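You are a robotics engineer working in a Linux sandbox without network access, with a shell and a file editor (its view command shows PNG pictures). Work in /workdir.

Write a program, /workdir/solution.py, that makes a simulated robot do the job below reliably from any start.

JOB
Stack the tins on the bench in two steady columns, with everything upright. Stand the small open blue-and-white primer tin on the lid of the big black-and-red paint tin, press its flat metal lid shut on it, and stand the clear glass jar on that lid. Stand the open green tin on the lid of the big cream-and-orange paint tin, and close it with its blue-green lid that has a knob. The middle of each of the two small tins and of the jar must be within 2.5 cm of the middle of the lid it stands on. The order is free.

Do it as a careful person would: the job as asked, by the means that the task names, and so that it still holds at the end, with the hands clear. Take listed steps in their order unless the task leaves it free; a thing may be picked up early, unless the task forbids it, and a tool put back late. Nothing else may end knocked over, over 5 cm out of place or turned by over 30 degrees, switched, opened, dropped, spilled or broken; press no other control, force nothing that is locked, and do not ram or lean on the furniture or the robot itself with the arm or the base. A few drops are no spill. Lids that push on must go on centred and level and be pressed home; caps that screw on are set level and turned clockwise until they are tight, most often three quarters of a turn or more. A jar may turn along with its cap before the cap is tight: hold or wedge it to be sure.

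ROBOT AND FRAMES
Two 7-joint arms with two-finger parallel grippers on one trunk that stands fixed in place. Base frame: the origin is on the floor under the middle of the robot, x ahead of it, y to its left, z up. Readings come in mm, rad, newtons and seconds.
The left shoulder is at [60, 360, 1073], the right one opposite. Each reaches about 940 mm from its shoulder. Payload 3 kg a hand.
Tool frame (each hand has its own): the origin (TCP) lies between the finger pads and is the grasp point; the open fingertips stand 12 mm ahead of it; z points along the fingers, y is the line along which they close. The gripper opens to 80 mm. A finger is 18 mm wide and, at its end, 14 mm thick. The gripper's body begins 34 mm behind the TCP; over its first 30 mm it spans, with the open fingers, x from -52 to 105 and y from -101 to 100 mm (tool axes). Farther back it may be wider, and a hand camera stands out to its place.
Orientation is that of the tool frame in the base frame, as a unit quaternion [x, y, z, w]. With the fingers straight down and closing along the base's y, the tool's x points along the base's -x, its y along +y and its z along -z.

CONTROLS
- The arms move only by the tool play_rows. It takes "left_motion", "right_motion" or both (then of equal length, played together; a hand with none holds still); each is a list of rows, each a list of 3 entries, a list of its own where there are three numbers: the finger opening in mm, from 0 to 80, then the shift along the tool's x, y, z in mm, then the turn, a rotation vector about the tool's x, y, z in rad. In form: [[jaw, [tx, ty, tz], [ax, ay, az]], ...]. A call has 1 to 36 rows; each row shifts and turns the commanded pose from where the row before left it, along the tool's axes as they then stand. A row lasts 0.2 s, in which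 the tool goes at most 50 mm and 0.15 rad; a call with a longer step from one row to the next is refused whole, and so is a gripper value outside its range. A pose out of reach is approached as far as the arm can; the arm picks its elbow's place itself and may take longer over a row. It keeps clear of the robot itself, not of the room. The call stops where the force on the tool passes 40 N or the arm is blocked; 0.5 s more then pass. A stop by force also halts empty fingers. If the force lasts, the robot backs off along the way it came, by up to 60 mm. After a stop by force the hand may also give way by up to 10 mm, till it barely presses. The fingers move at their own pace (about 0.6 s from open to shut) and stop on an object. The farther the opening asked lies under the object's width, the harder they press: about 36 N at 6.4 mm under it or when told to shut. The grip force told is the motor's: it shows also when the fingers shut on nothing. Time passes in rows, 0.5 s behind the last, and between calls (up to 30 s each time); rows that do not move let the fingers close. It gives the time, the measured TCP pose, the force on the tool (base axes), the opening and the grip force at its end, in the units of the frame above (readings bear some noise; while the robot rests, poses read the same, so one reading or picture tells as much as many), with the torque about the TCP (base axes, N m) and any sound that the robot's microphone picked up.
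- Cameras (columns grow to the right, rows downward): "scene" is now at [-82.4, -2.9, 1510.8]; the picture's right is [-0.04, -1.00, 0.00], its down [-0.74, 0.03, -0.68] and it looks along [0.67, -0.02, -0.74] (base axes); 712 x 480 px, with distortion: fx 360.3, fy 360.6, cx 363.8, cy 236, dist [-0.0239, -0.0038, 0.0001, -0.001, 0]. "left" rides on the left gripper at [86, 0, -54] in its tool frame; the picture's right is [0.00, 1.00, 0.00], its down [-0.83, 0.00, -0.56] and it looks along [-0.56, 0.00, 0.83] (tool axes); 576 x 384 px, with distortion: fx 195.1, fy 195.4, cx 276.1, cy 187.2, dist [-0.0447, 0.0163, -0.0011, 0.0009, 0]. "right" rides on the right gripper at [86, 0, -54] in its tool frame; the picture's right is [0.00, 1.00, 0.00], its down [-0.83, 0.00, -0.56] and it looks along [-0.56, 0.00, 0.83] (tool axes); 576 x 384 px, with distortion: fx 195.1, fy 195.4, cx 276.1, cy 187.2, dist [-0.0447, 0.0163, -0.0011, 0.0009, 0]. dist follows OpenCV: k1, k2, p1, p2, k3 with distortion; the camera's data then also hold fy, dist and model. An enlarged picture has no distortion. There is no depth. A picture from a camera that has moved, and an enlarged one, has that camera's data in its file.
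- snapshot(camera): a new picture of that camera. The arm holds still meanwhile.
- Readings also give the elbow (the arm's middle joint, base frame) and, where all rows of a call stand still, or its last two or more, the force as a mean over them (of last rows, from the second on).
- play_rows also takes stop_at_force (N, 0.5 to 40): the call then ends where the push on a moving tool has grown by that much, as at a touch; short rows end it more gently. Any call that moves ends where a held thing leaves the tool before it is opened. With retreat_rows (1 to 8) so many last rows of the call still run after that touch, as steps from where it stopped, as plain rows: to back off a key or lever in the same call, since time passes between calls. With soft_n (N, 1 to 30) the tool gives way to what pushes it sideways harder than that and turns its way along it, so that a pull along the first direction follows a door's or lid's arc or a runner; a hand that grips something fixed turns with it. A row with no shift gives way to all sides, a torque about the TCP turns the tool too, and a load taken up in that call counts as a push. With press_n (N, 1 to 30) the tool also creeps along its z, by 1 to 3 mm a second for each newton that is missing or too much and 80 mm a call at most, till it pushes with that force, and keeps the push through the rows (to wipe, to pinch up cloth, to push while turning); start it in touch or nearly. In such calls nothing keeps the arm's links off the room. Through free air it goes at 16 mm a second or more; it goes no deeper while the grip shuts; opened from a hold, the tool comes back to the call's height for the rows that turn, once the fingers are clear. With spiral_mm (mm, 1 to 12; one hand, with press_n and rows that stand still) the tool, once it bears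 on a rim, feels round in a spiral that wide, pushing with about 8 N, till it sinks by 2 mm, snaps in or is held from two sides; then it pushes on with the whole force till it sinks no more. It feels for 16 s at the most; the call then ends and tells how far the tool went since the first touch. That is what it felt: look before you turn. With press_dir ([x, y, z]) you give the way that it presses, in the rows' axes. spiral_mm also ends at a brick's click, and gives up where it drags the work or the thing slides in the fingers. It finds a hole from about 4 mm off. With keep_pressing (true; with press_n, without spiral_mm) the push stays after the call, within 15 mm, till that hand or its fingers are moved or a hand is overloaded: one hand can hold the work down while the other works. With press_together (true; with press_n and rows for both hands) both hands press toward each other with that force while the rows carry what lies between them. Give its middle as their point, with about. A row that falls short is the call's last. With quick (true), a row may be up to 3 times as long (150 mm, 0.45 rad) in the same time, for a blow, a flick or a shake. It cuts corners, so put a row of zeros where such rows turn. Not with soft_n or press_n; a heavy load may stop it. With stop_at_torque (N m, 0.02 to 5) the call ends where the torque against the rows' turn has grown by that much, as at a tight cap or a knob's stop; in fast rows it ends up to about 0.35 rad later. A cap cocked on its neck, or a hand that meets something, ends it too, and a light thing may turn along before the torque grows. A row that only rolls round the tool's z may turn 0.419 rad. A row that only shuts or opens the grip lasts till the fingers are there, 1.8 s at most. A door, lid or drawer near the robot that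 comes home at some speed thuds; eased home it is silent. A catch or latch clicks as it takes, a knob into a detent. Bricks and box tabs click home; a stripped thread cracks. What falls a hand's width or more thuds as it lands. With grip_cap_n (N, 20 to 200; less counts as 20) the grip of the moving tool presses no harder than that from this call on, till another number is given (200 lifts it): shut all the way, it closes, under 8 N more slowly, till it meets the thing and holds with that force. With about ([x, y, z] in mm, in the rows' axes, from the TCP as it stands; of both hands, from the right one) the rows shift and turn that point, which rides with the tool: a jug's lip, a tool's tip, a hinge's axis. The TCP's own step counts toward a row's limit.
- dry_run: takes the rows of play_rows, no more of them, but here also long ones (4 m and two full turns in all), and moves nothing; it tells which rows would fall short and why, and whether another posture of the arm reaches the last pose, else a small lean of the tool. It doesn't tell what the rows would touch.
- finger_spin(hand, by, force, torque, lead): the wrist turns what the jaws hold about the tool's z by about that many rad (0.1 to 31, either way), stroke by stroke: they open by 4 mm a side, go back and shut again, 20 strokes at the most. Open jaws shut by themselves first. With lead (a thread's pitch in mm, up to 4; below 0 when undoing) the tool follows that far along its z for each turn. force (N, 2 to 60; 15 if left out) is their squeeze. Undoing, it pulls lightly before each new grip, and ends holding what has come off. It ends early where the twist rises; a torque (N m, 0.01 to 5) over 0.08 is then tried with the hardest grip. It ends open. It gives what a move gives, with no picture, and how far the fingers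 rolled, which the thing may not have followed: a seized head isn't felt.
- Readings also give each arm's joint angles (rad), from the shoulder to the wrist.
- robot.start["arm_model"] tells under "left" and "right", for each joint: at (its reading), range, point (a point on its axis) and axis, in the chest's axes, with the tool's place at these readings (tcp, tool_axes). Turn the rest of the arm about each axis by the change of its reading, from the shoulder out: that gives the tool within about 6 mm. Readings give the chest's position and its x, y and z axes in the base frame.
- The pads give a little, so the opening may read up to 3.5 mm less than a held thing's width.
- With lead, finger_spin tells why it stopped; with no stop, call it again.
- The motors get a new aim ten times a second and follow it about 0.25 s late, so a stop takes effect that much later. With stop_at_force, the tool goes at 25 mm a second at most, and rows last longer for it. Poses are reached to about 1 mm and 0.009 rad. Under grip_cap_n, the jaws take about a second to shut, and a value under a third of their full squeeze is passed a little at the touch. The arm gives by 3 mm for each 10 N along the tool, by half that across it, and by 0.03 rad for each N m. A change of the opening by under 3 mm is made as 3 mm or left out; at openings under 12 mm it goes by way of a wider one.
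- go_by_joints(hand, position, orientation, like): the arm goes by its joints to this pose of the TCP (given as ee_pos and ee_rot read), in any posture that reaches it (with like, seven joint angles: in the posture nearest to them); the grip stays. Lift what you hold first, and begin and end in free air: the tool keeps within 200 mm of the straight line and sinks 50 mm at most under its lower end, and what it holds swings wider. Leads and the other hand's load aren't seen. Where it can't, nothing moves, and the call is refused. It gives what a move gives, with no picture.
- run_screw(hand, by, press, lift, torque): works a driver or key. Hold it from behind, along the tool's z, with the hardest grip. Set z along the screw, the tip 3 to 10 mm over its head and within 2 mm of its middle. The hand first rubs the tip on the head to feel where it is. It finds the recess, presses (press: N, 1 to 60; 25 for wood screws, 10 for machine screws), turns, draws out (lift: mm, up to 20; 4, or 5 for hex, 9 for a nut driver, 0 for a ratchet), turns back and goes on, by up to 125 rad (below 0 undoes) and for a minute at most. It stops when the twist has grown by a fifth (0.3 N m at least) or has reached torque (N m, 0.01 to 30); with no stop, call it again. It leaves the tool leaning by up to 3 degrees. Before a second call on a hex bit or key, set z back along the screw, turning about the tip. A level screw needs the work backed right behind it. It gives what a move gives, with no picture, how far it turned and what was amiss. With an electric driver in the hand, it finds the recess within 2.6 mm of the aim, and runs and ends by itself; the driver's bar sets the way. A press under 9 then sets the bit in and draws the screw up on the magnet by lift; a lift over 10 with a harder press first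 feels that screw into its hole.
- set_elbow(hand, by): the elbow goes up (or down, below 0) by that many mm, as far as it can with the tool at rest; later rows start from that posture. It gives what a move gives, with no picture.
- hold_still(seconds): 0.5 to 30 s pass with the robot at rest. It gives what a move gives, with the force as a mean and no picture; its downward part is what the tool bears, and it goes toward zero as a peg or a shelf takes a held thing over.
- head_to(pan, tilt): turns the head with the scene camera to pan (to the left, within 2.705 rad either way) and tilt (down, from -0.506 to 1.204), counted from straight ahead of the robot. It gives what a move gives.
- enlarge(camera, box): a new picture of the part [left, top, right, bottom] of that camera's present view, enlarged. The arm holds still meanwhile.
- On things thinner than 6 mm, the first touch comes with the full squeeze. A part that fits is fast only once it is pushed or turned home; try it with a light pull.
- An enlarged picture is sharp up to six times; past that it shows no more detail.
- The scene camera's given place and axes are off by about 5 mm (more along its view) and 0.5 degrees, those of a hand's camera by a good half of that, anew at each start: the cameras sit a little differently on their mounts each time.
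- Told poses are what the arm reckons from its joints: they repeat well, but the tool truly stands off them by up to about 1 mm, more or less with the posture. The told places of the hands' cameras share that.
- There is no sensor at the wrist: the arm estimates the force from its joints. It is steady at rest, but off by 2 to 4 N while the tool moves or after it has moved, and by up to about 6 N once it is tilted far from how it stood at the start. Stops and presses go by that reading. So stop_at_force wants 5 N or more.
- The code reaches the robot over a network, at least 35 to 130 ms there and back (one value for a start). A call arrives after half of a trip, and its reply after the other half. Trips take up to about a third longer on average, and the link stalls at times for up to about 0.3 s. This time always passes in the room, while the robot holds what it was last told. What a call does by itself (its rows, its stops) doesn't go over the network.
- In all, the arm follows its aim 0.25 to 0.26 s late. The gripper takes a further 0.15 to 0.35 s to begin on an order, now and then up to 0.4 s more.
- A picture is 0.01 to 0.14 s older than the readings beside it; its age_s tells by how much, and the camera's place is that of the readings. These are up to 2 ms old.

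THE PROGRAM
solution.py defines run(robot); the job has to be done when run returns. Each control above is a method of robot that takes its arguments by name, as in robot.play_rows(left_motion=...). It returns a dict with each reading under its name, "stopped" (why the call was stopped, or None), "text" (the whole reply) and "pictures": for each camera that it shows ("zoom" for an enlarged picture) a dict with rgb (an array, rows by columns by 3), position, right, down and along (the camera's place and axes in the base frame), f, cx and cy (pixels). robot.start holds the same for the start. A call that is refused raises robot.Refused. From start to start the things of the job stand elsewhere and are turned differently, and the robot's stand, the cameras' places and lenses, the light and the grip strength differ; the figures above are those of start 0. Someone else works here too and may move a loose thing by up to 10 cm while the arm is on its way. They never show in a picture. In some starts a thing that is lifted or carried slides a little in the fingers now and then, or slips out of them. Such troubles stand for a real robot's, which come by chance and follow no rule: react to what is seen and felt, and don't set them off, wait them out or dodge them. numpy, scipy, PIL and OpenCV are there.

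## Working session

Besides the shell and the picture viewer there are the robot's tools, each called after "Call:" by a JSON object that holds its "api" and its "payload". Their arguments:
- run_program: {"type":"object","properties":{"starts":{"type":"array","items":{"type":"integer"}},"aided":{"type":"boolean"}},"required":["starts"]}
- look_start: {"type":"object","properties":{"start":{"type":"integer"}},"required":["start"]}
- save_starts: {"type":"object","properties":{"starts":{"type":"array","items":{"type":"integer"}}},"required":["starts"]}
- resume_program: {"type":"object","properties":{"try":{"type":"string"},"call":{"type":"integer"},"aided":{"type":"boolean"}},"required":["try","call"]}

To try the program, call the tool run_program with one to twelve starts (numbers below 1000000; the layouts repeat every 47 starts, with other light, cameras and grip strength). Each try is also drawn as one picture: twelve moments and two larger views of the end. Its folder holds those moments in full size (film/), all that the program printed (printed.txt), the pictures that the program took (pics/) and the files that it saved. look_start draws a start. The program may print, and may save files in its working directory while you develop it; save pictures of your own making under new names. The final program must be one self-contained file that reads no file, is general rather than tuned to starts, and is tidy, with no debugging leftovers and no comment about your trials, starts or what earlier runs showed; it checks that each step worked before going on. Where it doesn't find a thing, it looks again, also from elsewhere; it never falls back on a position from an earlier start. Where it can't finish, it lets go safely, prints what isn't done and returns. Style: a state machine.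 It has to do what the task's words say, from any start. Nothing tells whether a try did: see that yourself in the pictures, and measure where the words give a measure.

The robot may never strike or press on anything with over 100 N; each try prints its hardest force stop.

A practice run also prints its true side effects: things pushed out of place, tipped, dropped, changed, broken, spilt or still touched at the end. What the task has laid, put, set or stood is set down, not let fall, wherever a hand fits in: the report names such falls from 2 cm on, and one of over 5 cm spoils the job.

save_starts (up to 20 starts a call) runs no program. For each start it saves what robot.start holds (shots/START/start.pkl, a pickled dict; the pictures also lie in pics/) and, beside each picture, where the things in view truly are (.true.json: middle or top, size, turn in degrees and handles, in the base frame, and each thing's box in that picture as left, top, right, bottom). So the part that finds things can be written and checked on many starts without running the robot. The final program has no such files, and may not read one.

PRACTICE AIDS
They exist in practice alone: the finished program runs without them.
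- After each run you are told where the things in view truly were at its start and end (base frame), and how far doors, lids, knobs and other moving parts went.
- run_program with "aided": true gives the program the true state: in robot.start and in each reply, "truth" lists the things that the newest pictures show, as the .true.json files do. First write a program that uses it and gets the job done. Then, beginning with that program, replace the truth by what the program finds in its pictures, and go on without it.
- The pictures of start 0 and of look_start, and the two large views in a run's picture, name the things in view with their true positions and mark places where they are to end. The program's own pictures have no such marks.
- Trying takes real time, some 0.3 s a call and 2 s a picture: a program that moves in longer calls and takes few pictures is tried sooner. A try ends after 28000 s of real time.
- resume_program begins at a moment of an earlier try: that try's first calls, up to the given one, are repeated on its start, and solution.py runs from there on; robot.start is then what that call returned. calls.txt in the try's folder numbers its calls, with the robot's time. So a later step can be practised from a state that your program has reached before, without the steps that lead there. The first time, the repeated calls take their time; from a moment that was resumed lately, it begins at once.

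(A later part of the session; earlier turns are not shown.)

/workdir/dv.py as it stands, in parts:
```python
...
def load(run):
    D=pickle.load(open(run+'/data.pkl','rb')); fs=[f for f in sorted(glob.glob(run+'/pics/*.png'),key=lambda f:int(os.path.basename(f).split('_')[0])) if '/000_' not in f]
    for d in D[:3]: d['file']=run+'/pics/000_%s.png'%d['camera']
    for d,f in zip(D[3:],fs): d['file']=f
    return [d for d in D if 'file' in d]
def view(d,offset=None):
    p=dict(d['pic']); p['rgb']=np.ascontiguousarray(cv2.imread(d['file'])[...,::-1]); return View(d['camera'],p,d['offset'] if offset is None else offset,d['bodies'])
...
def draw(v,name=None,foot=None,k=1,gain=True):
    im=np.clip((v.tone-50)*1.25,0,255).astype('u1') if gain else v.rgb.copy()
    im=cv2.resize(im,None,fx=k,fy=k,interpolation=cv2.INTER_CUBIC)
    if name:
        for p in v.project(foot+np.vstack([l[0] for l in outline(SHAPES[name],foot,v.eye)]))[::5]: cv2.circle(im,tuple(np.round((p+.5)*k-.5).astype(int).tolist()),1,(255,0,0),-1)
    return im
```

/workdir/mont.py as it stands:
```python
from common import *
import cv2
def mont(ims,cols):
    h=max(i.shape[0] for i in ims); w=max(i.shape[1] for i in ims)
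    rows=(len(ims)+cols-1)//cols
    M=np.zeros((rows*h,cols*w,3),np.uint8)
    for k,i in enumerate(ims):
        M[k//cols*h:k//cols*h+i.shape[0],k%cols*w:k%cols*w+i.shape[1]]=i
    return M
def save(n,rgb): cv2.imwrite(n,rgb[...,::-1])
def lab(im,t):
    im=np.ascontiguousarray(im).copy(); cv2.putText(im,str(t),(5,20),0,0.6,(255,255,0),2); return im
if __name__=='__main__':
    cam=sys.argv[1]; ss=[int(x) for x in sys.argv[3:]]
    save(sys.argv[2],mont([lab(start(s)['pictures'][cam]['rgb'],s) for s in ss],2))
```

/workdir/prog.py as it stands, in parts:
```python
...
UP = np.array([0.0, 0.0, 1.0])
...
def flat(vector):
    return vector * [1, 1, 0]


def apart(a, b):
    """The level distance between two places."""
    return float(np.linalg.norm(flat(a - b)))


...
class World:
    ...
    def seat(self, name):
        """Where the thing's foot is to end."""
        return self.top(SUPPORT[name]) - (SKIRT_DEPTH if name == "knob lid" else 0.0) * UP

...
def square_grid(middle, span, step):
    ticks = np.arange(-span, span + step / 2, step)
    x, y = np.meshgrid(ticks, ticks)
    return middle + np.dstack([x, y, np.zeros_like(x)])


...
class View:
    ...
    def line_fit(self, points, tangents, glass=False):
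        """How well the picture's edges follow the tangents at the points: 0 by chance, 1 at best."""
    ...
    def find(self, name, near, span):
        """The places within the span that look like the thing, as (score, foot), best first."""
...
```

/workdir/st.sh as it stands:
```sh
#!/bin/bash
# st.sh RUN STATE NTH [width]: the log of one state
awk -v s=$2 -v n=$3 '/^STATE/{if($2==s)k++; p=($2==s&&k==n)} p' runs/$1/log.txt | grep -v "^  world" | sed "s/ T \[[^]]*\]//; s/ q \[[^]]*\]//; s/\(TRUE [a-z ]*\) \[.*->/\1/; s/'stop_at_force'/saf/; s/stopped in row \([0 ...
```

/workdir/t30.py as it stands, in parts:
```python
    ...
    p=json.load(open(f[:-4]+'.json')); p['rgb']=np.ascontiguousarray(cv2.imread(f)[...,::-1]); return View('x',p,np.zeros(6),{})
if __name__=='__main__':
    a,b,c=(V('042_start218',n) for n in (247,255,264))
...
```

Call:
{"api": "run_program", "payload": {"starts": [218,132,2,7,14,20,36,45], "aided": true}}

```text
start 218: the program ran to its end; ended at 444 s after 317 calls; force stops 0; side effects: none; picture: runs/043_start218/film.png
truly, at the start (base frame, mm): primer tin middle [858.0, -88.0, 820.0], turned 163.0 degrees; lid middle [608.0, -467.0, 921.0], turned -135.0 degrees; lid middle [707.0, -141.0, 764.0], turned -135.0 degrees; brush jar middle [423.0, -420.0, 817.0], turned -4.0 degrees; spacer tin middle [272.0, -561.0, 829.0], turned 152.0 degrees; lid middle [481.0, -622.0, 921.0], turned -135.0 degrees; lid middle [156.0, -721.0, 784.0], turned -135.0 degrees; emulsion tin middle [481.0, -622.0, 840.0], turned -135.0 degrees; dial middle [523.0, -297.0, 810.0], turned to 0.0 degrees (shut 0.0, open 355.0)
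truly, at the end (base frame, mm): primer tin middle [616.0, -471.0, 981.0], turned 156.0 degrees; lid middle [608.0, -467.0, 921.0], turned -135.0 degrees; lid middle [616.0, -470.0, 1041.0], turned -162.0 degrees; brush jar middle [616.0, -442.0, 1098.0], turned -9.0 degrees; spacer tin middle [272.0, -561.0, 829.0], turned 152.0 degrees; lid middle [481.0, -622.0, 921.0], turned -135.0 degrees; lid middle [156.0, -721.0, 784.0], turned -135.0 degrees; masonry paint tin middle [608.0, -467.0, 840.0], turned -135.0 degrees; dial middle [523.0, -297.0, 810.0], turned to 0.0 degrees (shut 0.0, open 355.0)
truly, parts that move: dial turns from 0 (shut) to 355 (open) degrees: 0 at the start, 0 to 0 on the way, 0 at the end; safety drawer slides from 0 (shut) to 330 (open) mm: 0 at the start, 0 to 0 on the way, 0 at the end; fixings drawer slides from 0 (shut) to 330 (open) mm: 0 at the start, 0 to 0 on the way, 0 at the end; tiling drawer slides from 0 (shut) to 330 (open) mm: 0 at the start, 0 to 0 on the way, 0 at the end

start 132: the program ran to its end; ended at 481 s after 418 calls; force stops 0; side effects: none; picture: runs/043_start132/film.png
truly, at the start (base frame, mm): primer tin middle [717.0, 432.0, 820.0], turned 179.0 degrees; lid middle [760.0, 100.0, 921.0], turned -90.0 degrees; lid middle [600.0, 400.0, 764.0], turned -90.0 degrees; brush jar middle [573.0, -127.0, 817.0], turned 18.0 degrees; spacer tin middle [692.0, -251.0, 829.0], turned -103.0 degrees; lid middle [780.0, -76.0, 921.0], turned 88.0 degrees; lid middle [620.0, -400.0, 784.0], turned -90.0 degrees; dial middle [580.0, 160.0, 810.0], turned to 0.0 degrees (shut 0.0, open 355.0)
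truly, at the end (base frame, mm): primer tin middle [764.0, 103.0, 981.0], turned 173.0 degrees; lid middle [760.0, 100.0, 921.0], turned -90.0 degrees; lid middle [764.0, 103.0, 1041.0], turned -118.0 degrees; brush jar middle [768.0, 78.0, 1098.0], turned 6.0 degrees; spacer tin middle [692.0, -251.0, 829.0], turned -103.0 degrees; lid middle [780.0, -76.0, 921.0], turned 88.0 degrees; lid middle [620.0, -400.0, 784.0], turned -90.0 degrees; masonry paint tin middle [760.0, 100.0, 840.0], turned -90.0 degrees
truly, parts that move: dial turns from 0 (shut) to 355 (open) degrees: 0 at the start, 0 to 0 on the way, 0 at the end; fixings drawer slides from 0 (shut) to 330 (open) mm: 0 at the start, 0 to 0 on the way, 0 at the end; safety drawer slides from 0 (shut) to 330 (open) mm: 0 at the start, 0 to 0 on the way, 0 at the end; tiling drawer slides from 0 (shut) to 330 (open) mm: 0 at the start, 0 to 0 on the way, 0 at the end
STAND_JAR: the glass jar doesn't show where it was

start 2: the program ran to its end; ended at 426 s after 431 calls; force stops 0; side effects: none; picture: runs/043_start2/film.png
truly, at the start (base frame, mm): primer tin middle [743.0, 279.0, 820.0], turned -82.0 degrees; lid middle [810.0, 100.0, 921.0], turned -90.0 degrees; lid middle [650.0, 400.0, 764.0], turned -90.0 degrees; brush jar middle [653.0, -4.0, 817.0], turned -53.0 degrees; spacer tin middle [625.0, -179.0, 829.0], turned 56.0 degrees; lid middle [831.0, -133.0, 921.0], turned 3.0 degrees; lid middle [670.0, -400.0, 784.0], turned -90.0 degrees; dial middle [630.0, 160.0, 810.0], turned to 0.0 degrees (shut 0.0, open 355.0); setting timer middle [630.0, 160.0, 779.0], turned -90.0 degrees; emulsion tin middle [831.0, -133.0, 840.0], turned 3.0 degrees; masonry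 paint tin middle [810.0, 100.0, 840.0], turned -90.0 degrees
truly, at the end (base frame, mm): primer tin middle [808.0, 99.0, 981.0], turned -91.0 degrees; lid middle [810.0, 100.0, 921.0], turned -90.0 degrees; lid middle [806.0, 99.0, 1041.0], turned -128.0 degrees; brush jar middle [781.0, 106.0, 1098.0], turned -36.0 degrees; spacer tin middle [625.0, -179.0, 829.0], turned 56.0 degrees; lid middle [831.0, -133.0, 921.0], turned 3.0 degrees; lid middle [670.0, -400.0, 784.0], turned -90.0 degrees; masonry paint tin middle [810.0, 100.0, 840.0], turned -90.0 degrees; dial middle [630.0, 160.0, 810.0], turned to 0.0 degrees (shut 0.0, open 355.0)
truly, parts that move: dial turns from 0 (shut) to 355 (open) degrees: 0 at the start, 0 to 0 on the way, 0 at the end; fixings drawer slides from 0 (shut) to 330 (open) mm: 0 at the start, 0 to 0 on the way, 0 at the end; safety drawer slides from 0 (shut) to 330 (open) mm: 0 at the start, 0 to 0 on the way, 0 at the end

start 7: the program ran to its end; ended at 460 s after 398 calls; force stops 0; side effects: none; picture: runs/043_start7/film.png
truly, at the start (base frame, mm): primer tin middle [776.0, 322.0, 820.0], turned -154.0 degrees; lid middle [783.0, 80.0, 921.0], turned -18.0 degrees; lid middle [650.0, 350.0, 764.0], turned -90.0 degrees; brush jar middle [682.0, -114.0, 817.0], turned -156.0 degrees; spacer tin middle [635.0, -304.0, 829.0], turned -162.0 degrees; lid middle [830.0, -174.0, 921.0], turned 85.0 degrees; lid middle [670.0, -450.0, 784.0], turned -90.0 degrees; dial middle [630.0, 110.0, 810.0], turned to 0.0 degrees (shut 0.0, open 355.0); masonry paint tin middle [783.0, 80.0, 840.0], turned -18.0 degrees; setting timer middle [630.0, 110.0, 779.0], turned -90.0 degrees
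truly, at the end (base frame, mm): primer tin middle [784.0, 79.0, 981.0], turned -152.0 degrees; lid middle [783.0, 80.0, 921.0], turned -18.0 degrees; lid middle [783.0, 80.0, 1041.0], turned -123.0 degrees; brush jar middle [792.0, 104.0, 1098.0], turned -174.0 degrees; spacer tin middle [635.0, -304.0, 829.0], turned -162.0 degrees; lid middle [830.0, -174.0, 921.0], turned 85.0 degrees; lid middle [670.0, -450.0, 784.0], turned -90.0 degrees; masonry paint tin middle [783.0, 80.0, 840.0], turned -18.0 degrees; dial middle [630.0, 110.0, 810.0], turned to 0.0 degrees (shut 0.0, open 355.0)
truly, parts that move: dial turns from 0 (shut) to 355 (open) degrees: 0 at the start, 0 to 0 on the way, 0 at the end; fixings drawer slides from 0 (shut) to 330 (open) mm: 0 at the start, 0 to 0 on the way, 0 at the end; safety drawer slides from 0 (shut) to 330 (open) mm: 0 at the start, 0 to 0 on the way, 0 at the end

start 14: the program ran to its end; ended at 447 s after 302 calls; force stops 0; side effects: none; picture: runs/043_start14/film.png
truly, at the start (base frame, mm): primer tin middle [657.0, 308.0, 820.0], turned 124.0 degrees; lid middle [640.0, 74.0, 921.0], turned 81.0 degrees; lid middle [500.0, 400.0, 764.0], turned -90.0 degrees; brush jar middle [486.0, 16.0, 817.0], turned -133.0 degrees; spacer tin middle [475.0, -255.0, 829.0], turned 113.0 degrees; lid middle [680.0, -100.0, 921.0], turned -90.0 degrees; lid middle [520.0, -400.0, 784.0], turned -90.0 degrees; dial middle [480.0, 160.0, 810.0], turned to 0.0 degrees (shut 0.0, open 355.0); emulsion tin middle [680.0, -100.0, 840.0], turned -90.0 degrees
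truly, at the end (base frame, mm): primer tin middle [641.0, 75.0, 981.0], turned 101.0 degrees; lid middle [640.0, 74.0, 921.0], turned 81.0 degrees; lid middle [640.0, 75.0, 1041.0], turned -113.0 degrees; brush jar middle [667.0, 75.0, 1098.0], turned -134.0 degrees; spacer tin middle [475.0, -255.0, 829.0], turned 113.0 degrees; lid middle [680.0, -100.0, 921.0], turned -90.0 degrees; lid middle [520.0, -400.0, 784.0], turned -90.0 degrees; masonry paint tin middle [640.0, 74.0, 840.0], turned 81.0 degrees; dial middle [480.0, 160.0, 810.0], turned to 0.0 degrees (shut 0.0, open 355.0)
truly, parts that move: dial turns from 0 (shut) to 355 (open) degrees: 0 at the start, 0 to 0 on the way, 0 at the end; fixings drawer slides from 0 (shut) to 330 (open) mm: 0 at the start, 0 to 0 on the way, 0 at the end; safety drawer slides from 0 (shut) to 330 (open) mm: 0 at the start, 0 to 0 on the way, 0 at the end

start 20: the program ran to its end; ended at 460 s after 323 calls; force stops 1, the hardest at 40 N; side effects: none; picture: runs/043_start20/film.png
truly, at the start (base frame, mm): primer tin middle [547.0, 328.0, 820.0], turned 166.0 degrees; lid middle [584.0, 173.0, 921.0], turned 93.0 degrees; lid middle [450.0, 450.0, 764.0], turned -90.0 degrees; brush jar middle [458.0, -106.0, 817.0], turned -75.0 degrees; spacer tin middle [591.0, -204.0, 829.0], turned -163.0 degrees; lid middle [630.0, -50.0, 921.0], turned -90.0 degrees; lid middle [470.0, -350.0, 784.0], turned -90.0 degrees; emulsion tin middle [630.0, -50.0, 840.0], turned -90.0 degrees; masonry paint tin middle [584.0, 173.0, 840.0], turned 93.0 degrees; dial middle [430.0, 210.0, 810.0], turned to 0.0 degrees (shut 0.0, open 355.0)
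truly, at the end (base frame, mm): primer tin middle [585.0, 173.0, 981.0], turned 161.0 degrees; lid middle [584.0, 173.0, 921.0], turned 93.0 degrees; lid middle [585.0, 173.0, 1041.0], turned -116.0 degrees; brush jar middle [559.0, 170.0, 1098.0], turned -48.0 degrees; spacer tin middle [591.0, -204.0, 829.0], turned -163.0 degrees; lid middle [630.0, -50.0, 921.0], turned -90.0 degrees; lid middle [470.0, -350.0, 784.0], turned -90.0 degrees; masonry paint tin middle [584.0, 173.0, 840.0], turned 93.0 degrees; dial middle [430.0, 210.0, 810.0], turned to 0.0 degrees (shut 0.0, open 355.0)
truly, parts that move: dial turns from 0 (shut) to 355 (open) degrees: 0 at the start, 0 to 0 on the way, 0 at the end; fixings drawer slides from 0 (shut) to 330 (open) mm: 0 at the start, 0 to 0 on the way, 0 at the end; safety drawer slides from 0 (shut) to 330 (open) mm: 0 at the start, 0 to 0 on the way, 0 at the end
STAND_PRIMER: the left arm stopped: stopped in row 6 (left hand): the force on the tool passed its limit at 40 N (the readings are from after the stop); the commanded pose is now the measured one
RECOVER: the primer tin left the fingers

start 36: the program ran to its end; ended at 435 s after 311 calls; force stops 0; side effects: none; picture: runs/043_start36/film.png
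truly, at the start (base frame, mm): primer tin middle [774.0, 335.0, 820.0], turned 46.0 degrees; lid middle [726.0, 137.0, 921.0], turned -63.0 degrees; lid middle [600.0, 400.0, 764.0], turned -90.0 degrees; brush jar middle [569.0, -62.0, 817.0], turned 177.0 degrees; spacer tin middle [642.0, -238.0, 829.0], turned 108.0 degrees; lid middle [757.0, -71.0, 921.0], turned 170.0 degrees; lid middle [620.0, -400.0, 784.0], turned -90.0 degrees; dial middle [580.0, 160.0, 810.0], turned to 0.0 degrees (shut 0.0, open 355.0)
truly, at the end (base frame, mm): primer tin middle [726.0, 135.0, 981.0], turned 27.0 degrees; lid middle [726.0, 137.0, 921.0], turned -63.0 degrees; lid middle [724.0, 136.0, 1041.0], turned -118.0 degrees; brush jar middle [740.0, 156.0, 1098.0], turned -146.0 degrees; spacer tin middle [642.0, -238.0, 829.0], turned 108.0 degrees; lid middle [757.0, -71.0, 921.0], turned 170.0 degrees; lid middle [620.0, -400.0, 784.0], turned -90.0 degrees; masonry paint tin middle [726.0, 137.0, 840.0], turned -63.0 degrees; dial middle [580.0, 160.0, 810.0], turned to 0.0 degrees (shut 0.0, open 355.0)
truly, parts that move: dial turns from 0 (shut) to 355 (open) degrees: 0 at the start, 0 to 0 on the way, 0 at the end; fixings drawer slides from 0 (shut) to 330 (open) mm: 0 at the start, 0 to 0 on the way, 0 at the end; safety drawer slides from 0 (shut) to 330 (open) mm: 0 at the start, 0 to 0 on the way, 0 at the end

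start 45: the program ran to its end; ended at 432 s after 341 calls; force stops 0; side effects: none; picture: runs/043_start45/film.png
truly, at the start (base frame, mm): primer tin middle [798.0, 383.0, 820.0], turned 62.0 degrees; lid middle [776.0, 141.0, 921.0], turned 78.0 degrees; lid middle [650.0, 400.0, 764.0], turned -90.0 degrees; brush jar middle [625.0, -74.0, 817.0], turned 98.0 degrees; spacer tin middle [668.0, -253.0, 829.0], turned -136.0 degrees; lid middle [828.0, -73.0, 921.0], turned -5.0 degrees; lid middle [670.0, -400.0, 784.0], turned -90.0 degrees; dial middle [630.0, 160.0, 810.0], turned to 0.0 degrees (shut 0.0, open 355.0)
truly, at the end (base frame, mm): primer tin middle [778.0, 141.0, 981.0], turned 62.0 degrees; lid middle [776.0, 141.0, 921.0], turned 78.0 degrees; lid middle [776.0, 145.0, 1041.0], turned -125.0 degrees; brush jar middle [791.0, 121.0, 1098.0], turned 122.0 degrees; spacer tin middle [668.0, -253.0, 829.0], turned -136.0 degrees; lid middle [828.0, -73.0, 921.0], turned -5.0 degrees; lid middle [670.0, -400.0, 784.0], turned -90.0 degrees; masonry paint tin middle [776.0, 141.0, 840.0], turned 78.0 degrees; dial middle [630.0, 160.0, 810.0], turned to 0.0 degrees (shut 0.0, open 355.0)
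truly, parts that move: dial turns from 0 (shut) to 355 (open) degrees: 0 at the start, 0 to 0 on the way, 0 at the end; fixings drawer slides from 0 (shut) to 330 (open) mm: 0 at the start, 0 to 0 on the way, 0 at the end; safety drawer slides from 0 (shut) to 330 (open) mm: 0 at the start, 0 to 0 on the way, 0 at the end
```

```bash
cd /workdir && ./st.sh 043_start20 stand_primer 1 170; ./st.sh 043_start20 recover 1 170; ./st.sh 043_start20 recover 2 170 | head; echo; ./st.sh 043_start132 stand_jar 1 | tail -14
```

```text
STATE stand_primer #38 t=52 rss=188 sys=0 cpu 8
#40 57.6 r play 26  [363.9, -535.5, 1254.1] F [0.8, 1.1, 1.3] w 80.1 0.1 
GRIP primer left (10, -50.0, 96.0)
#43 62.1 l play 18  [568.0, 175.6, 1033.3] F [1.2, -2.0, 0.8] w 80.1 0.1 
#44 find sight left black 28 pitch 0.86 0.88 0.88 [584.4 172.1 762. ] err [ 0.4 -0.9]
#46 65.2 l play 10  [501.0, 304.4, 967.0] F [0.9, -1.1, -0.7] w 37.8 0.0 
#47 find glance left primer 30 pitch 1.22 0.91 0.91 [546.3 328.2 762. ] err [-0.7  0.2]
#47 find glance left timer 30 pitch 1.41 0.70 0.70 0.34 [428.9 208.7 762. ] err [-1.1 -1.3]
#48 find sight left primer 28 pitch 0.79 0.91 0.91 [547.2 327.8 762. ] err [ 0.2 -0.2]
#49 69.0 l play 14 {saf: 9.0} [501.9, 306.2, 898.6] F [0.9, -0.7, -0.5] w 37.8 0.0 
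#50 fit primer 0.78 [ 0.4 -0.4  0. ] err [ 0.6 -0.6]
#51 71.5 l play 9 {saf: 9.0} [502.5, 305.2, 857.2] F [1.2, 0.0, 0.4] w 37.8 0.0 
#52 73.1 l play 3  [501.7, 305.8, 857.1] F [-1.3, 0.7, 0.3] w 4.5 26.2 
#55 75.3 l play 7  [504.0, 305.6, 907.3] F [1.5, -0.5, 0.1] w 11.9 0.1 STOP6 the force on the tool passed its limit at 40 N (the readings
TRUE primer [517.0, 313.0, 820.0] tilt 0 [762.0, 879.0]
TROUBLE stand_primer the left arm stopped: STOP6 the force on the tool passed its limit at 40 N (the readings are from after the stop); the commanded pose is now the meas
STATE recover #55 t=75 rss=188 sys=0 cpu 9
#57 76.4 l play 2  [501.3, 306.2, 905.5] F [2.0, -0.3, -0.3] w 0.0 20.1 
TROUBLE recover the primer tin left the fingers
STATE recover #57 t=76 rss=188 sys=0 cpu 9
#58 78.0 l play 3  [501.1, 306.2, 905.7] F [2.2, -0.3, -0.1] w 24.8 0.1 
#60 82.7 l play 20  [362.1, 535.6, 1253.4] F [0.6, -1.5, -0.7] w 24.8 0.1 
```

```bash
cd /workdir && grep -n "jar" runs/043_start132/log.txt | grep -v "  world" | cut -c1-150 | head -42
```

```text
9:      #9 find sight scene jar 35 pitch 0.55 0.79 0.78 0.32 0.01 [ 582.5 -114.4  762. ] err [ 9.5 12.6]
36:      #30 find glance right jar 30 pitch 1.27 0.40 0.35 0.01 [ 572.1 -129.4  762. ] err [-0.9 -2.4]
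46:      #36 find glance right jar 30 pitch 1.71 0.26 0.26 0.06 0.02 [ 570.1 -128.8  762. ] err [-2.9 -1.8]
54:      #39 find glance right jar 30 pitch 1.95 0.26 0.26 0.24 0.18 0.08 [ 577.3 -129.1  762. ] err [ 4.3 -2.1]
157:  GRIP jar left (24, 35.5, 95.0)
173:  GRIP jar left (24, 35.5, 95.0)
179:      #161 find glance left jar 30 pitch 1.02 0.42 0.42 0.18 0.02 0.01 [ 575.9 -126.6  762. ] err [2.9 0.4]
180:      #162 find sight left jar 28 pitch 0.72 0.47 0.47 0.15 0.01 0.00 [ 575.4 -127.6  762. ] err [ 2.4 -0.6]
182:        TRUE jar [573.0, -127.0, 817.0] -> [656.0, -113.0, 817.0] tilt 0 [762.0, 872.0]
183:      #164 fit jar 0.13 [ 0.  -5.4  0. ] err [-80.6 -20. ]
185:      #166 find sight left jar 28 pitch 0.71 0.10 0.07 0.06 0.04 0.03 [ 560.6 -105.1  762. ] err [-95.4   7.9]
186:      #167 find sight left jar 130 pitch 1.03 0.33 0.08 0.06 0.04 0.02 [ 657.9 -113.4  762. ] err [ 1.9 -0.4]
187:      #168 find sight scene jar 40 pitch 0.55 0.06 0.04 0.04 0.03 0.02 [ 597.4 -155.5  762. ] err [-58.6 -42.5]
192:      #173 find sight scene jar 35 pitch 0.58 0.58 0.58 0.16 0.11 0.01 [ 657.5 -113.5  762. ] err [ 1.5 -0.5]
194:  GRIP jar left (30, 35.5, 97.0)
209:  GRIP jar left (30, 35.5, 97.0)
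214:      #209 find glance left jar 30 pitch 0.92 0.53 0.53 0.06 0.01 0.01 [ 659.8 -112.4  762. ] err [3.8 0.6]
215:      #210 find sight left jar 28 pitch 0.68 0.57 0.56 0.04 0.03 0.01 [ 660.1 -112.4  762. ] err [4.1 0.6]
217:      #212 fit jar 0.39 [0.5 0.4 0. ] err [4.6 1. ]
220:        TRUE jar [656.0, -113.0, 817.0] -> [661.0, -112.0, 817.0] tilt 0 [762.0, 872.0]
222:        TRUE jar [661.0, -112.0, 817.0] -> [661.0, -112.0, 887.0] tilt 0 [831.0, 942.0]
224:        TRUE jar [661.0, -112.0, 887.0] -> [662.0, -113.0, 1147.0] tilt 0 [1092.0, 1203.0]
226:        TRUE jar [662.0, -113.0, 1147.0] -> [766.0, 104.0, 1147.0] tilt 0 [1092.0, 1202.0]
229:        TRUE jar [766.0, 104.0, 1147.0] -> [764.0, 103.0, 1111.0] tilt 0 [1056.0, 1167.0]
231:        TRUE jar [764.0, 103.0, 1111.0] -> [764.0, 103.0, 1104.0] tilt 0 [1049.0, 1159.0]
233:        TRUE jar [764.0, 103.0, 1104.0] -> [765.0, 103.0, 1098.0] tilt 0 [1043.0, 1153.0]
253:        TRUE jar [766.0, 103.0, 1098.0] -> [766.0, 104.0, 1112.0] tilt 0 [1057.0, 1167.0]
255:        TRUE jar [766.0, 104.0, 1112.0] -> [768.0, 104.0, 1111.0] tilt 0 [1056.0, 1166.0]
257:        TRUE jar [768.0, 104.0, 1111.0] -> [776.0, 114.0, 1112.0] tilt 0 [1057.0, 1167.0]
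259:        TRUE jar [776.0, 114.0, 1112.0] -> [776.0, 114.0, 1104.0] tilt 1 [1049.0, 1160.0]
261:        TRUE jar [776.0, 114.0, 1104.0] -> [775.0, 113.0, 1098.0] tilt 0 [1043.0, 1153.0]
281:        TRUE jar [774.0, 113.0, 1098.0] -> [775.0, 113.0, 1112.0] tilt 0 [1057.0, 1167.0]
283:        TRUE jar [775.0, 113.0, 1112.0] -> [766.0, 104.0, 1111.0] tilt 0 [1056.0, 1167.0]
285:        TRUE jar [766.0, 104.0, 1111.0] -> [784.0, 96.0, 1111.0] tilt 0 [1056.0, 1166.0]
287:        TRUE jar [784.0, 96.0, 1111.0] -> [783.0, 96.0, 1105.0] tilt 0 [1050.0, 1160.0]
289:        TRUE jar [783.0, 96.0, 1105.0] -> [783.0, 96.0, 1098.0] tilt 0 [1043.0, 1153.0]
312:        TRUE jar [783.0, 95.0, 1098.0] -> [783.0, 95.0, 1112.0] tilt 0 [1057.0, 1167.0]
314:        TRUE jar [783.0, 95.0, 1112.0] -> [767.0, 103.0, 1111.0] tilt 0 [1056.0, 1166.0]
316:        TRUE jar [767.0, 103.0, 1111.0] -> [777.0, 84.0, 1112.0] tilt 0 [1057.0, 1168.0]
318:        TRUE jar [777.0, 84.0, 1112.0] -> [777.0, 84.0, 1105.0] tilt 0 [1050.0, 1160.0]
320:        TRUE jar [777.0, 84.0, 1105.0] -> [776.0, 85.0, 1098.0] tilt 0 [1043.0, 1153.0]
343:        TRUE jar [777.0, 85.0, 1098.0] -> [777.0, 85.0, 1112.0] tilt 1 [1056.0, 1167.0]
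```

```bash
cd /workdir && grep -c NOVIEW runs/043_*/log.txt; grep -h NOVIEW runs/043_*/log.txt | sort | uniq -c; cat > t31.py <<'E'
from dv import *
def cases():
    for run in sorted(glob.glob('runs/043_*')):
        D=[d for d in load(run) if 'tag' in d]; by={}
        for d in D: by.setdefault(d['tag'][0],{})[d['tag'][1:]]=d
        for i in range(5):
            if i in by: yield run,i,by['before'],by[i]
if __name__=='__main__':
    for run,i,B,A in cases():
        d0=next(iter(A.values())); seat=d0['seat']; t=np.r_[d0['truth']['jar']['centre'][:2],seat[2]]
        out=[]
        for k in [(t_,k_) for k_ in (0,1) for t_ in (-55,0,55)]:
            if k not in A: out.append('    -    '); continue
            v=view(A[k]); s,f=v.find('jar',seat,28)[0]; out.append('%.2f %4.1f'%(s,apart(f,t)))
        print(run[14:],i,'%4.1f'%apart(t,seat),' | '.join(out))
E
python t31.py
```

```text
runs/043_start132/log.txt:3
runs/043_start14/log.txt:0
runs/043_start2/log.txt:12
runs/043_start20/log.txt:0
runs/043_start218/log.txt:0
runs/043_start36/log.txt:0
runs/043_start45/log.txt:0
runs/043_start7/log.txt:0
      6   NOVIEW -55 0
      1   NOVIEW -55 1
      1   NOVIEW 0 1
      6   NOVIEW 55 0
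      1   NOVIEW 55 1
132 0  0.9 0.59  3.3 | 0.56  3.4 | 0.48  3.9 | 0.49  3.1 | 0.63  6.0 | 0.54  1.5
132 1 13.3 0.47  4.7 | 0.37 20.3 | 0.36 20.6 | 0.40  4.8 | 0.41  3.0 | 0.44  9.9
132 2 19.3 0.33 21.6 | 0.38 21.7 | 0.27 23.6 | 0.15 39.9 | 0.32 15.3 | 0.15 21.2
132 3 22.5 0.44 25.4 | 0.45 25.4 | 0.29 22.9 | 0.25 26.6 | 0.19 32.1 | 0.11 37.0
132 4 25.9 0.35 28.5 | 0.35 29.4 | 0.32 23.8 |     -     |     -     |     -    
14 0  3.3 0.56  4.8 | 0.59  3.5 | 0.52  4.7 | 0.55  2.3 | 0.62  8.6 | 0.54  1.4
14 1 17.4 0.41  2.6 | 0.40  5.8 | 0.43 20.5 | 0.19 30.6 | 0.49 14.9 | 0.40 12.4
14 2 18.8 0.32 26.8 | 0.44 25.6 | 0.37  8.4 | 0.36 10.4 | 0.22 34.9 | 0.51  2.5
14 3 21.7 0.38 27.3 | 0.38 20.9 | 0.44 15.5 | 0.27 39.6 | 0.12 22.3 | 0.48  9.9
14 4 26.7 0.34 26.6 | 0.42 30.2 | 0.40 30.8 | 0.15 28.7 | 0.32 17.7 | 0.27 19.9
2 0  3.5     -     | 0.60  1.6 |     -     | 0.43  1.4 | 0.61  7.7 | 0.56  6.3
2 1 10.8     -     | 0.52  2.3 |     -     | 0.37  7.0 | 0.55  0.3 | 0.47  3.4
2 2 16.7     -     | 0.38 14.3 |     -     | 0.17 30.3 | 0.55  1.5 | 0.45  9.2
2 3 20.7     -     | 0.43  8.8 |     -     | 0.29  1.3 | 0.50  1.7 | 0.44  6.4
2 4 25.8     -     | 0.46  2.8 |     -     | 0.20 22.6 | 0.43  3.7 | 0.41  2.1
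20 0  2.8 0.53  5.5 | 0.58  2.8 | 0.49  2.9 | 0.44  1.6 | 0.61  5.2 | 0.52  2.3
20 1 11.1 0.54  6.6 | 0.56  3.0 | 0.45  3.4 | 0.44  3.5 | 0.47  5.4 | 0.50  7.1
20 2 17.2 0.37  3.9 | 0.44  8.7 | 0.36  1.6 | 0.33 10.6 | 0.52  2.0 | 0.46 10.5
20 3 21.8 0.33 16.8 | 0.38 24.8 | 0.38  2.5 | 0.44  7.0 | 0.28  3.3 | 0.34 29.7
20 4 26.0 0.22 28.9 | 0.42 22.3 | 0.37 19.1 | 0.29  2.8 | 0.42  6.3 | 0.47  9.7
218 0  3.1 0.56  6.5 | 0.47  6.5 | 0.47  0.9 | 0.57  9.4 | 0.49  1.5 | 0.54  1.4
218 1 11.1 0.47  8.5 | 0.38  3.7 | 0.46  2.8 | 0.53  5.5 | 0.46  3.0 | 0.48  5.7
218 2 21.2 0.29 26.5 | 0.34 28.9 | 0.21 36.2 | 0.17 28.3 | 0.29 16.8 | 0.36  2.0
218 3 22.2 0.39 18.4 | 0.33 23.4 | 0.24 37.7 | 0.46  4.9 | 0.19 12.7 | 0.28 14.4
218 4 28.2 0.39 24.7 | 0.33 28.6 | 0.16 42.9 | 0.43  9.6 | 0.17 15.5 | 0.32  4.0
36 0  2.4 0.54  3.2 | 0.58  3.1 | 0.58  1.8 | 0.44  2.5 | 0.58  4.5 | 0.58  1.7
36 1 12.3 0.56  4.6 | 0.55  2.0 | 0.55  2.5 | 0.40  3.6 | 0.45  8.4 | 0.50  7.1
36 2 13.3 0.35 12.6 | 0.53 10.4 | 0.51  3.1 | 0.20 18.6 | 0.51  7.4 | 0.52  8.9
36 3 23.6 0.38 19.3 | 0.40 21.6 | 0.38 26.2 | 0.43 15.3 | 0.39  6.1 | 0.20 35.4
36 4 28.0 0.35 25.6 | 0.41 30.1 | 0.52 30.6 | 0.18 23.9 | 0.30  1.7 | 0.30 39.7
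45 0  3.6 0.36  5.5 | 0.43  5.0 | 0.39  2.3 | 0.41  4.6 | 0.46  1.7 | 0.41  1.7
45 1 13.6 0.44  3.0 | 0.33  2.2 | 0.33  4.1 | 0.33  6.6 | 0.35  5.5 | 0.30  1.7
45 2 19.0 0.24 42.7 | 0.35  1.3 | 0.33  7.2 | 0.19 12.6 | 0.27 12.7 | 0.31 15.7
45 3 20.4 0.27 44.3 | 0.37 10.6 | 0.27  0.8 | 0.21 34.0 | 0.41  0.5 | 0.42  3.7
45 4 27.3 0.28 42.5 | 0.30 42.2 | 0.26 25.7 | 0.25 33.9 | 0.14 36.6 | 0.15 31.9
7 0  1.0 0.47  3.6 | 0.48  1.4 | 0.34  2.5 | 0.40  2.5 | 0.52  4.4 | 0.42  2.2
7 1 12.7 0.35  3.7 | 0.43  0.6 | 0.34 10.9 | 0.30  1.2 | 0.43  4.5 | 0.43  1.1
7 2 17.6 0.33  4.8 | 0.34 14.3 | 0.32  3.9 | 0.25  5.8 | 0.40  2.5 | 0.37  1.9
7 3 18.6 0.24 18.2 | 0.38 15.2 | 0.33  2.6 | 0.17 25.0 | 0.44  0.6 | 0.37  1.8
7 4 24.6 0.33 19.2 | 0.34 24.8 | 0.27 28.5 | 0.30 13.2 | 0.26  4.9 | 0.20 37.0
```

```bash
cd /workdir && cat > t32.py <<'E'
from t31 import *
rows=[]
for run,i,B,A in cases():
    if (run[14:],i) in (('132',3),('45',4),('218',4)):
        d0=next(iter(A.values())); seat=d0['seat']; t=np.r_[d0['truth']['jar']['centre'][:2],seat[2]]
        rows.append(np.hstack([cv2.resize(draw(view(A[k])),(576,384))[:,68:508] for k in ((0,0),(55,0),(0,1))]))
cv2.imwrite('v/j.png',np.vstack(rows)[...,::-1])
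E
python t32.py
```

```text
(no output)
```

View /workdir/v/j.png

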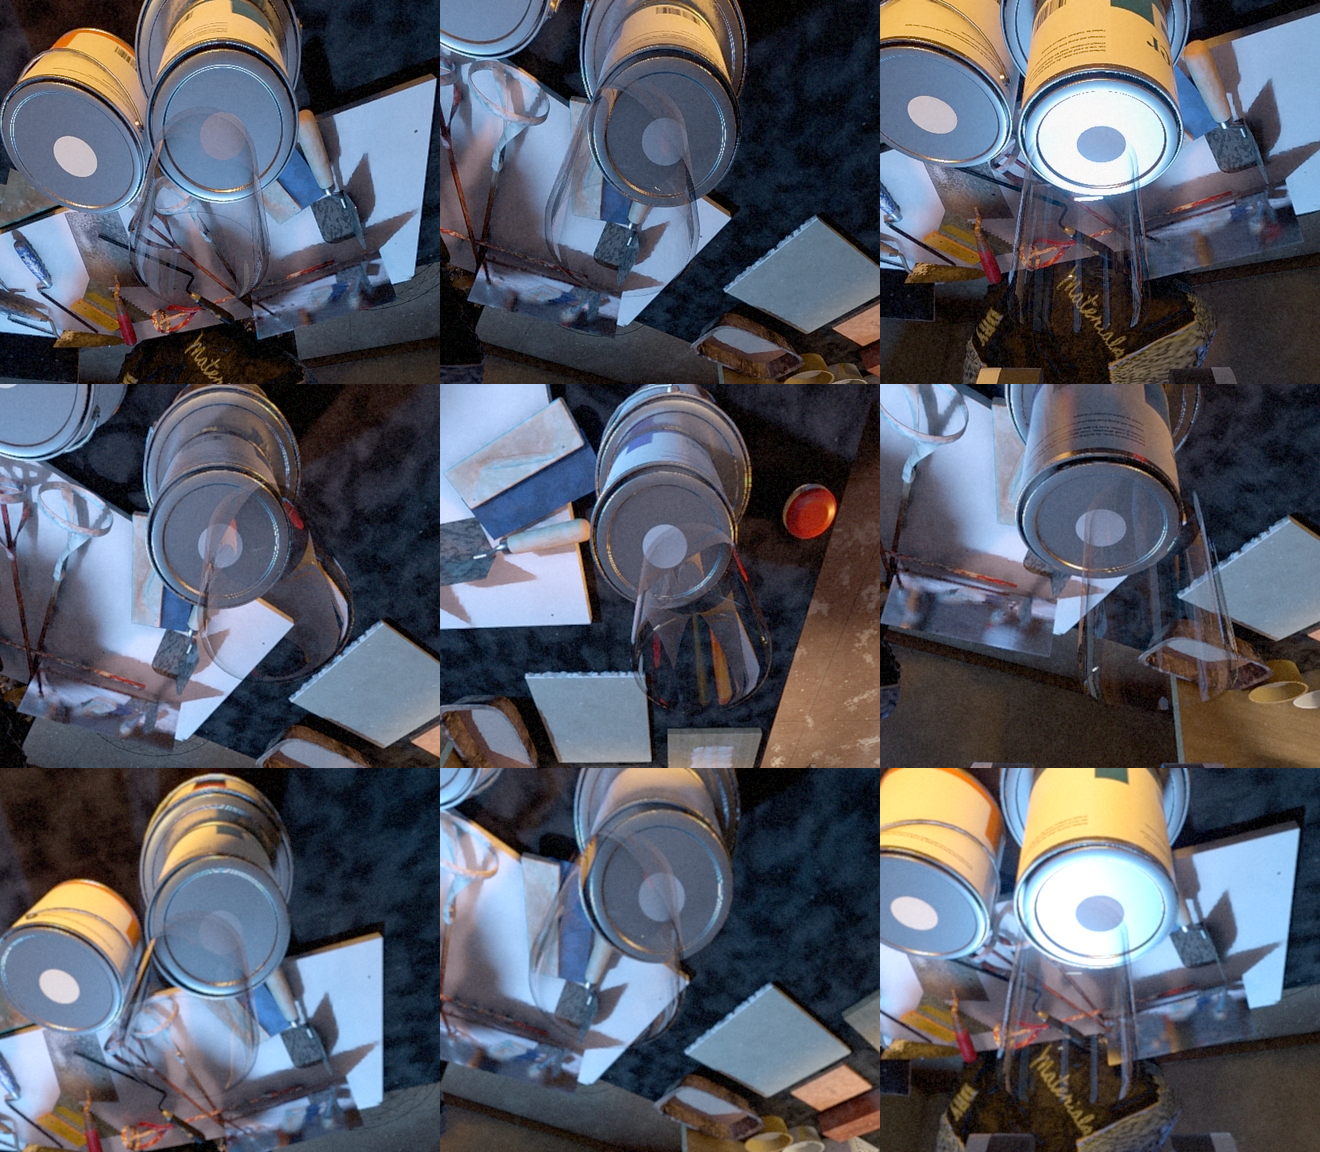

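```bash
cd /workdir && cat > t33.py <<'E'
from t31 import *
def side_scores(v,grid,radius,lo=.15,hi=.85):
    feet=grid.reshape(-1,3); to=flat(v.eye-feet); dist=np.linalg.norm(to,axis=1,keepdims=True); u=to/dist
    c=np.minimum(radius/dist,1); rise=np.outer(np.linspace(lo,hi,25)*110,UP); out=[]
    for s in (1,-1):
        e=feet+radius*(c*u+s*np.sqrt(1-c*c)*np.cross(UP,u))
        out.append(v.line_fit(e[:,None]+rise,UP,True).mean(1).reshape(grid.shape[:2]))
    return np.array(out)
if __name__=='__main__':
    R=[]
    for run,i,B,A in cases():
        d0=next(iter(A.values())); seat=d0['seat']; t=np.r_[d0['truth']['jar']['centre'][:2],seat[2]]; tl=np.r_[d0['truth']['flat lid']['centre'][:2],seat[2]]
        grid=square_grid(seat,36,1.0)
        for tag,X in ((i,A),)+((('B',B),) if i==0 else ()):
            M={}
            for k,d in X.items():
                v=view(d)
                for r in (34.5,35.5,36.8): M[k+(r,)]=side_scores(v,grid,r)
            R.append((run,tag,t-tl+seat,grid,M))
    pickle.dump(R,open('/tmp/R.pkl','wb'))
E
python t33.py; cat > t34.py <<'E'
from dv import *
R=pickle.load(open('/tmp/R.pkl','rb'))
for ks in ([(0,0)],[(0,1)],[(-55,0),(55,0)],[(-55,0),(0,0),(55,0)],[(0,1),(55,1)],[(0,1),(-55,1)],[(-55,1),(55,1)],[(-55,1),(0,1),(55,1)]):
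  for r in (34.5,35.5,36.8):
    E=[];S=[];N=[]
    for run,tag,t,grid,M in R:
        if not all(k+(r,) in M for k in ks): continue
        m=np.concatenate([M[k+(r,)] for k in ks]); s=(m.clip(0)**.5).mean(0)**2
        f=grid.reshape(-1,3)[s.argmax()]
        if tag=='B': N.append(s.max())
        else: E.append(apart(f,t)); S.append(s.max())
    print(ks,r,len(E),'err med %.1f'%np.median(E),np.sort(E)[-4:].round(1),'score min',np.sort(S)[:3],'none',np.sort(N)[-3:])
E
python t34.py
```

```text
[(0, 0)] 34.5 40 err med 27.7 [43.7 44.1 45.2 49.6] score min [0.52 0.52 0.53] none [0.66 0.68 0.69]
[(0, 0)] 35.5 40 err med 30.3 [47.5 51.6 53.1 55.5] score min [0.53 0.54 0.54] none [0.69 0.7  0.71]
[(0, 0)] 36.8 40 err med 27.8 [45.3 46.  50.  54.6] score min [0.54 0.55 0.56] none [0.73 0.73 0.74]
[(0, 1)] 34.5 39 err med 9.5 [14.1 14.9 15.5 15.8] score min [0.45 0.48 0.48] none [0.17 0.18 0.2 ]
[(0, 1)] 35.5 39 err med 6.1 [ 9.5 10.4 11.7 28.6] score min [0.43 0.46 0.49] none [0.19 0.2  0.23]
[(0, 1)] 36.8 39 err med 4.0 [ 9.9 10.4 11.4 15.8] score min [0.44 0.46 0.47] none [0.21 0.22 0.24]
[(-55, 0), (55, 0)] 34.5 35 err med 1.4 [4.1 4.2 5.4 8.9] score min [0.3  0.35 0.41] none [0.26 0.27 0.28]
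[(-55, 0), (55, 0)] 35.5 35 err med 2.0 [3.  3.6 5.8 9.8] score min [0.33 0.4  0.42] none [0.26 0.26 0.27]
[(-55, 0), (55, 0)] 36.8 35 err med 2.0 [ 3.2  3.6  3.6 15.3] score min [0.32 0.38 0.39] none [0.25 0.25 0.26]
[(-55, 0), (0, 0), (55, 0)] 34.5 35 err med 1.4 [3.  3.6 4.  4.2] score min [0.37 0.38 0.41] none [0.17 0.17 0.17]
[(-55, 0), (0, 0), (55, 0)] 35.5 35 err med 2.0 [2.8 3.  3.6 5. ] score min [0.4  0.43 0.44] none [0.17 0.17 0.17]
[(-55, 0), (0, 0), (55, 0)] 36.8 35 err med 1.4 [2.8 2.8 3.  3.6] score min [0.38 0.41 0.42] none [0.16 0.16 0.18]
[(0, 1), (55, 1)] 34.5 39 err med 2.2 [4.5 4.5 5.1 6.1] score min [0.44 0.44 0.45] none [0.1  0.1  0.12]
[(0, 1), (55, 1)] 35.5 39 err med 1.4 [3.2 4.  4.  4.1] score min [0.49 0.51 0.51] none [0.11 0.11 0.12]
[(0, 1), (55, 1)] 36.8 39 err med 1.0 [2.2 2.2 3.  3. ] score min [0.5  0.5  0.52] none [0.12 0.13 0.13]
[(0, 1), (-55, 1)] 34.5 39 err med 2.0 [3.6 3.6 4.  4.5] score min [0.37 0.38 0.39] none [0.09 0.1  0.11]
[(0, 1), (-55, 1)] 35.5 39 err med 1.4 [3.6 4.5 4.5 5.4] score min [0.38 0.4  0.41] none [0.11 0.11 0.11]
[(0, 1), (-55, 1)] 36.8 39 err med 1.4 [2.8 3.  3.6 5.8] score min [0.35 0.36 0.4 ] none [0.12 0.12 0.14]
[(-55, 1), (55, 1)] 34.5 39 err med 1.0 [2.2 2.2 2.2 4. ] score min [0.42 0.42 0.44] none [0.1 0.1 0.1]
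[(-55, 1), (55, 1)] 35.5 39 err med 1.0 [2.2 2.2 2.2 2.8] score min [0.39 0.47 0.48] none [0.1  0.1  0.11]
[(-55, 1), (55, 1)] 36.8 39 err med 1.4 [2.2 2.2 2.2 3. ] score min [0.34 0.42 0.43] none [0.1  0.11 0.11]
[(-55, 1), (0, 1), (55, 1)] 34.5 39 err med 1.0 [2.2 2.2 2.2 3. ] score min [0.4  0.42 0.42] none [0.06 0.08 0.09]
[(-55, 1), (0, 1), (55, 1)] 35.5 39 err med 1.0 [1.4 2.  2.  2. ] score min [0.43 0.46 0.46] none [0.07 0.08 0.1 ]
[(-55, 1), (0, 1), (55, 1)] 36.8 39 err med 1.0 [2.  2.  2.2 2.2] score min [0.41 0.42 0.45] none [0.07 0.08 0.1 ]
```

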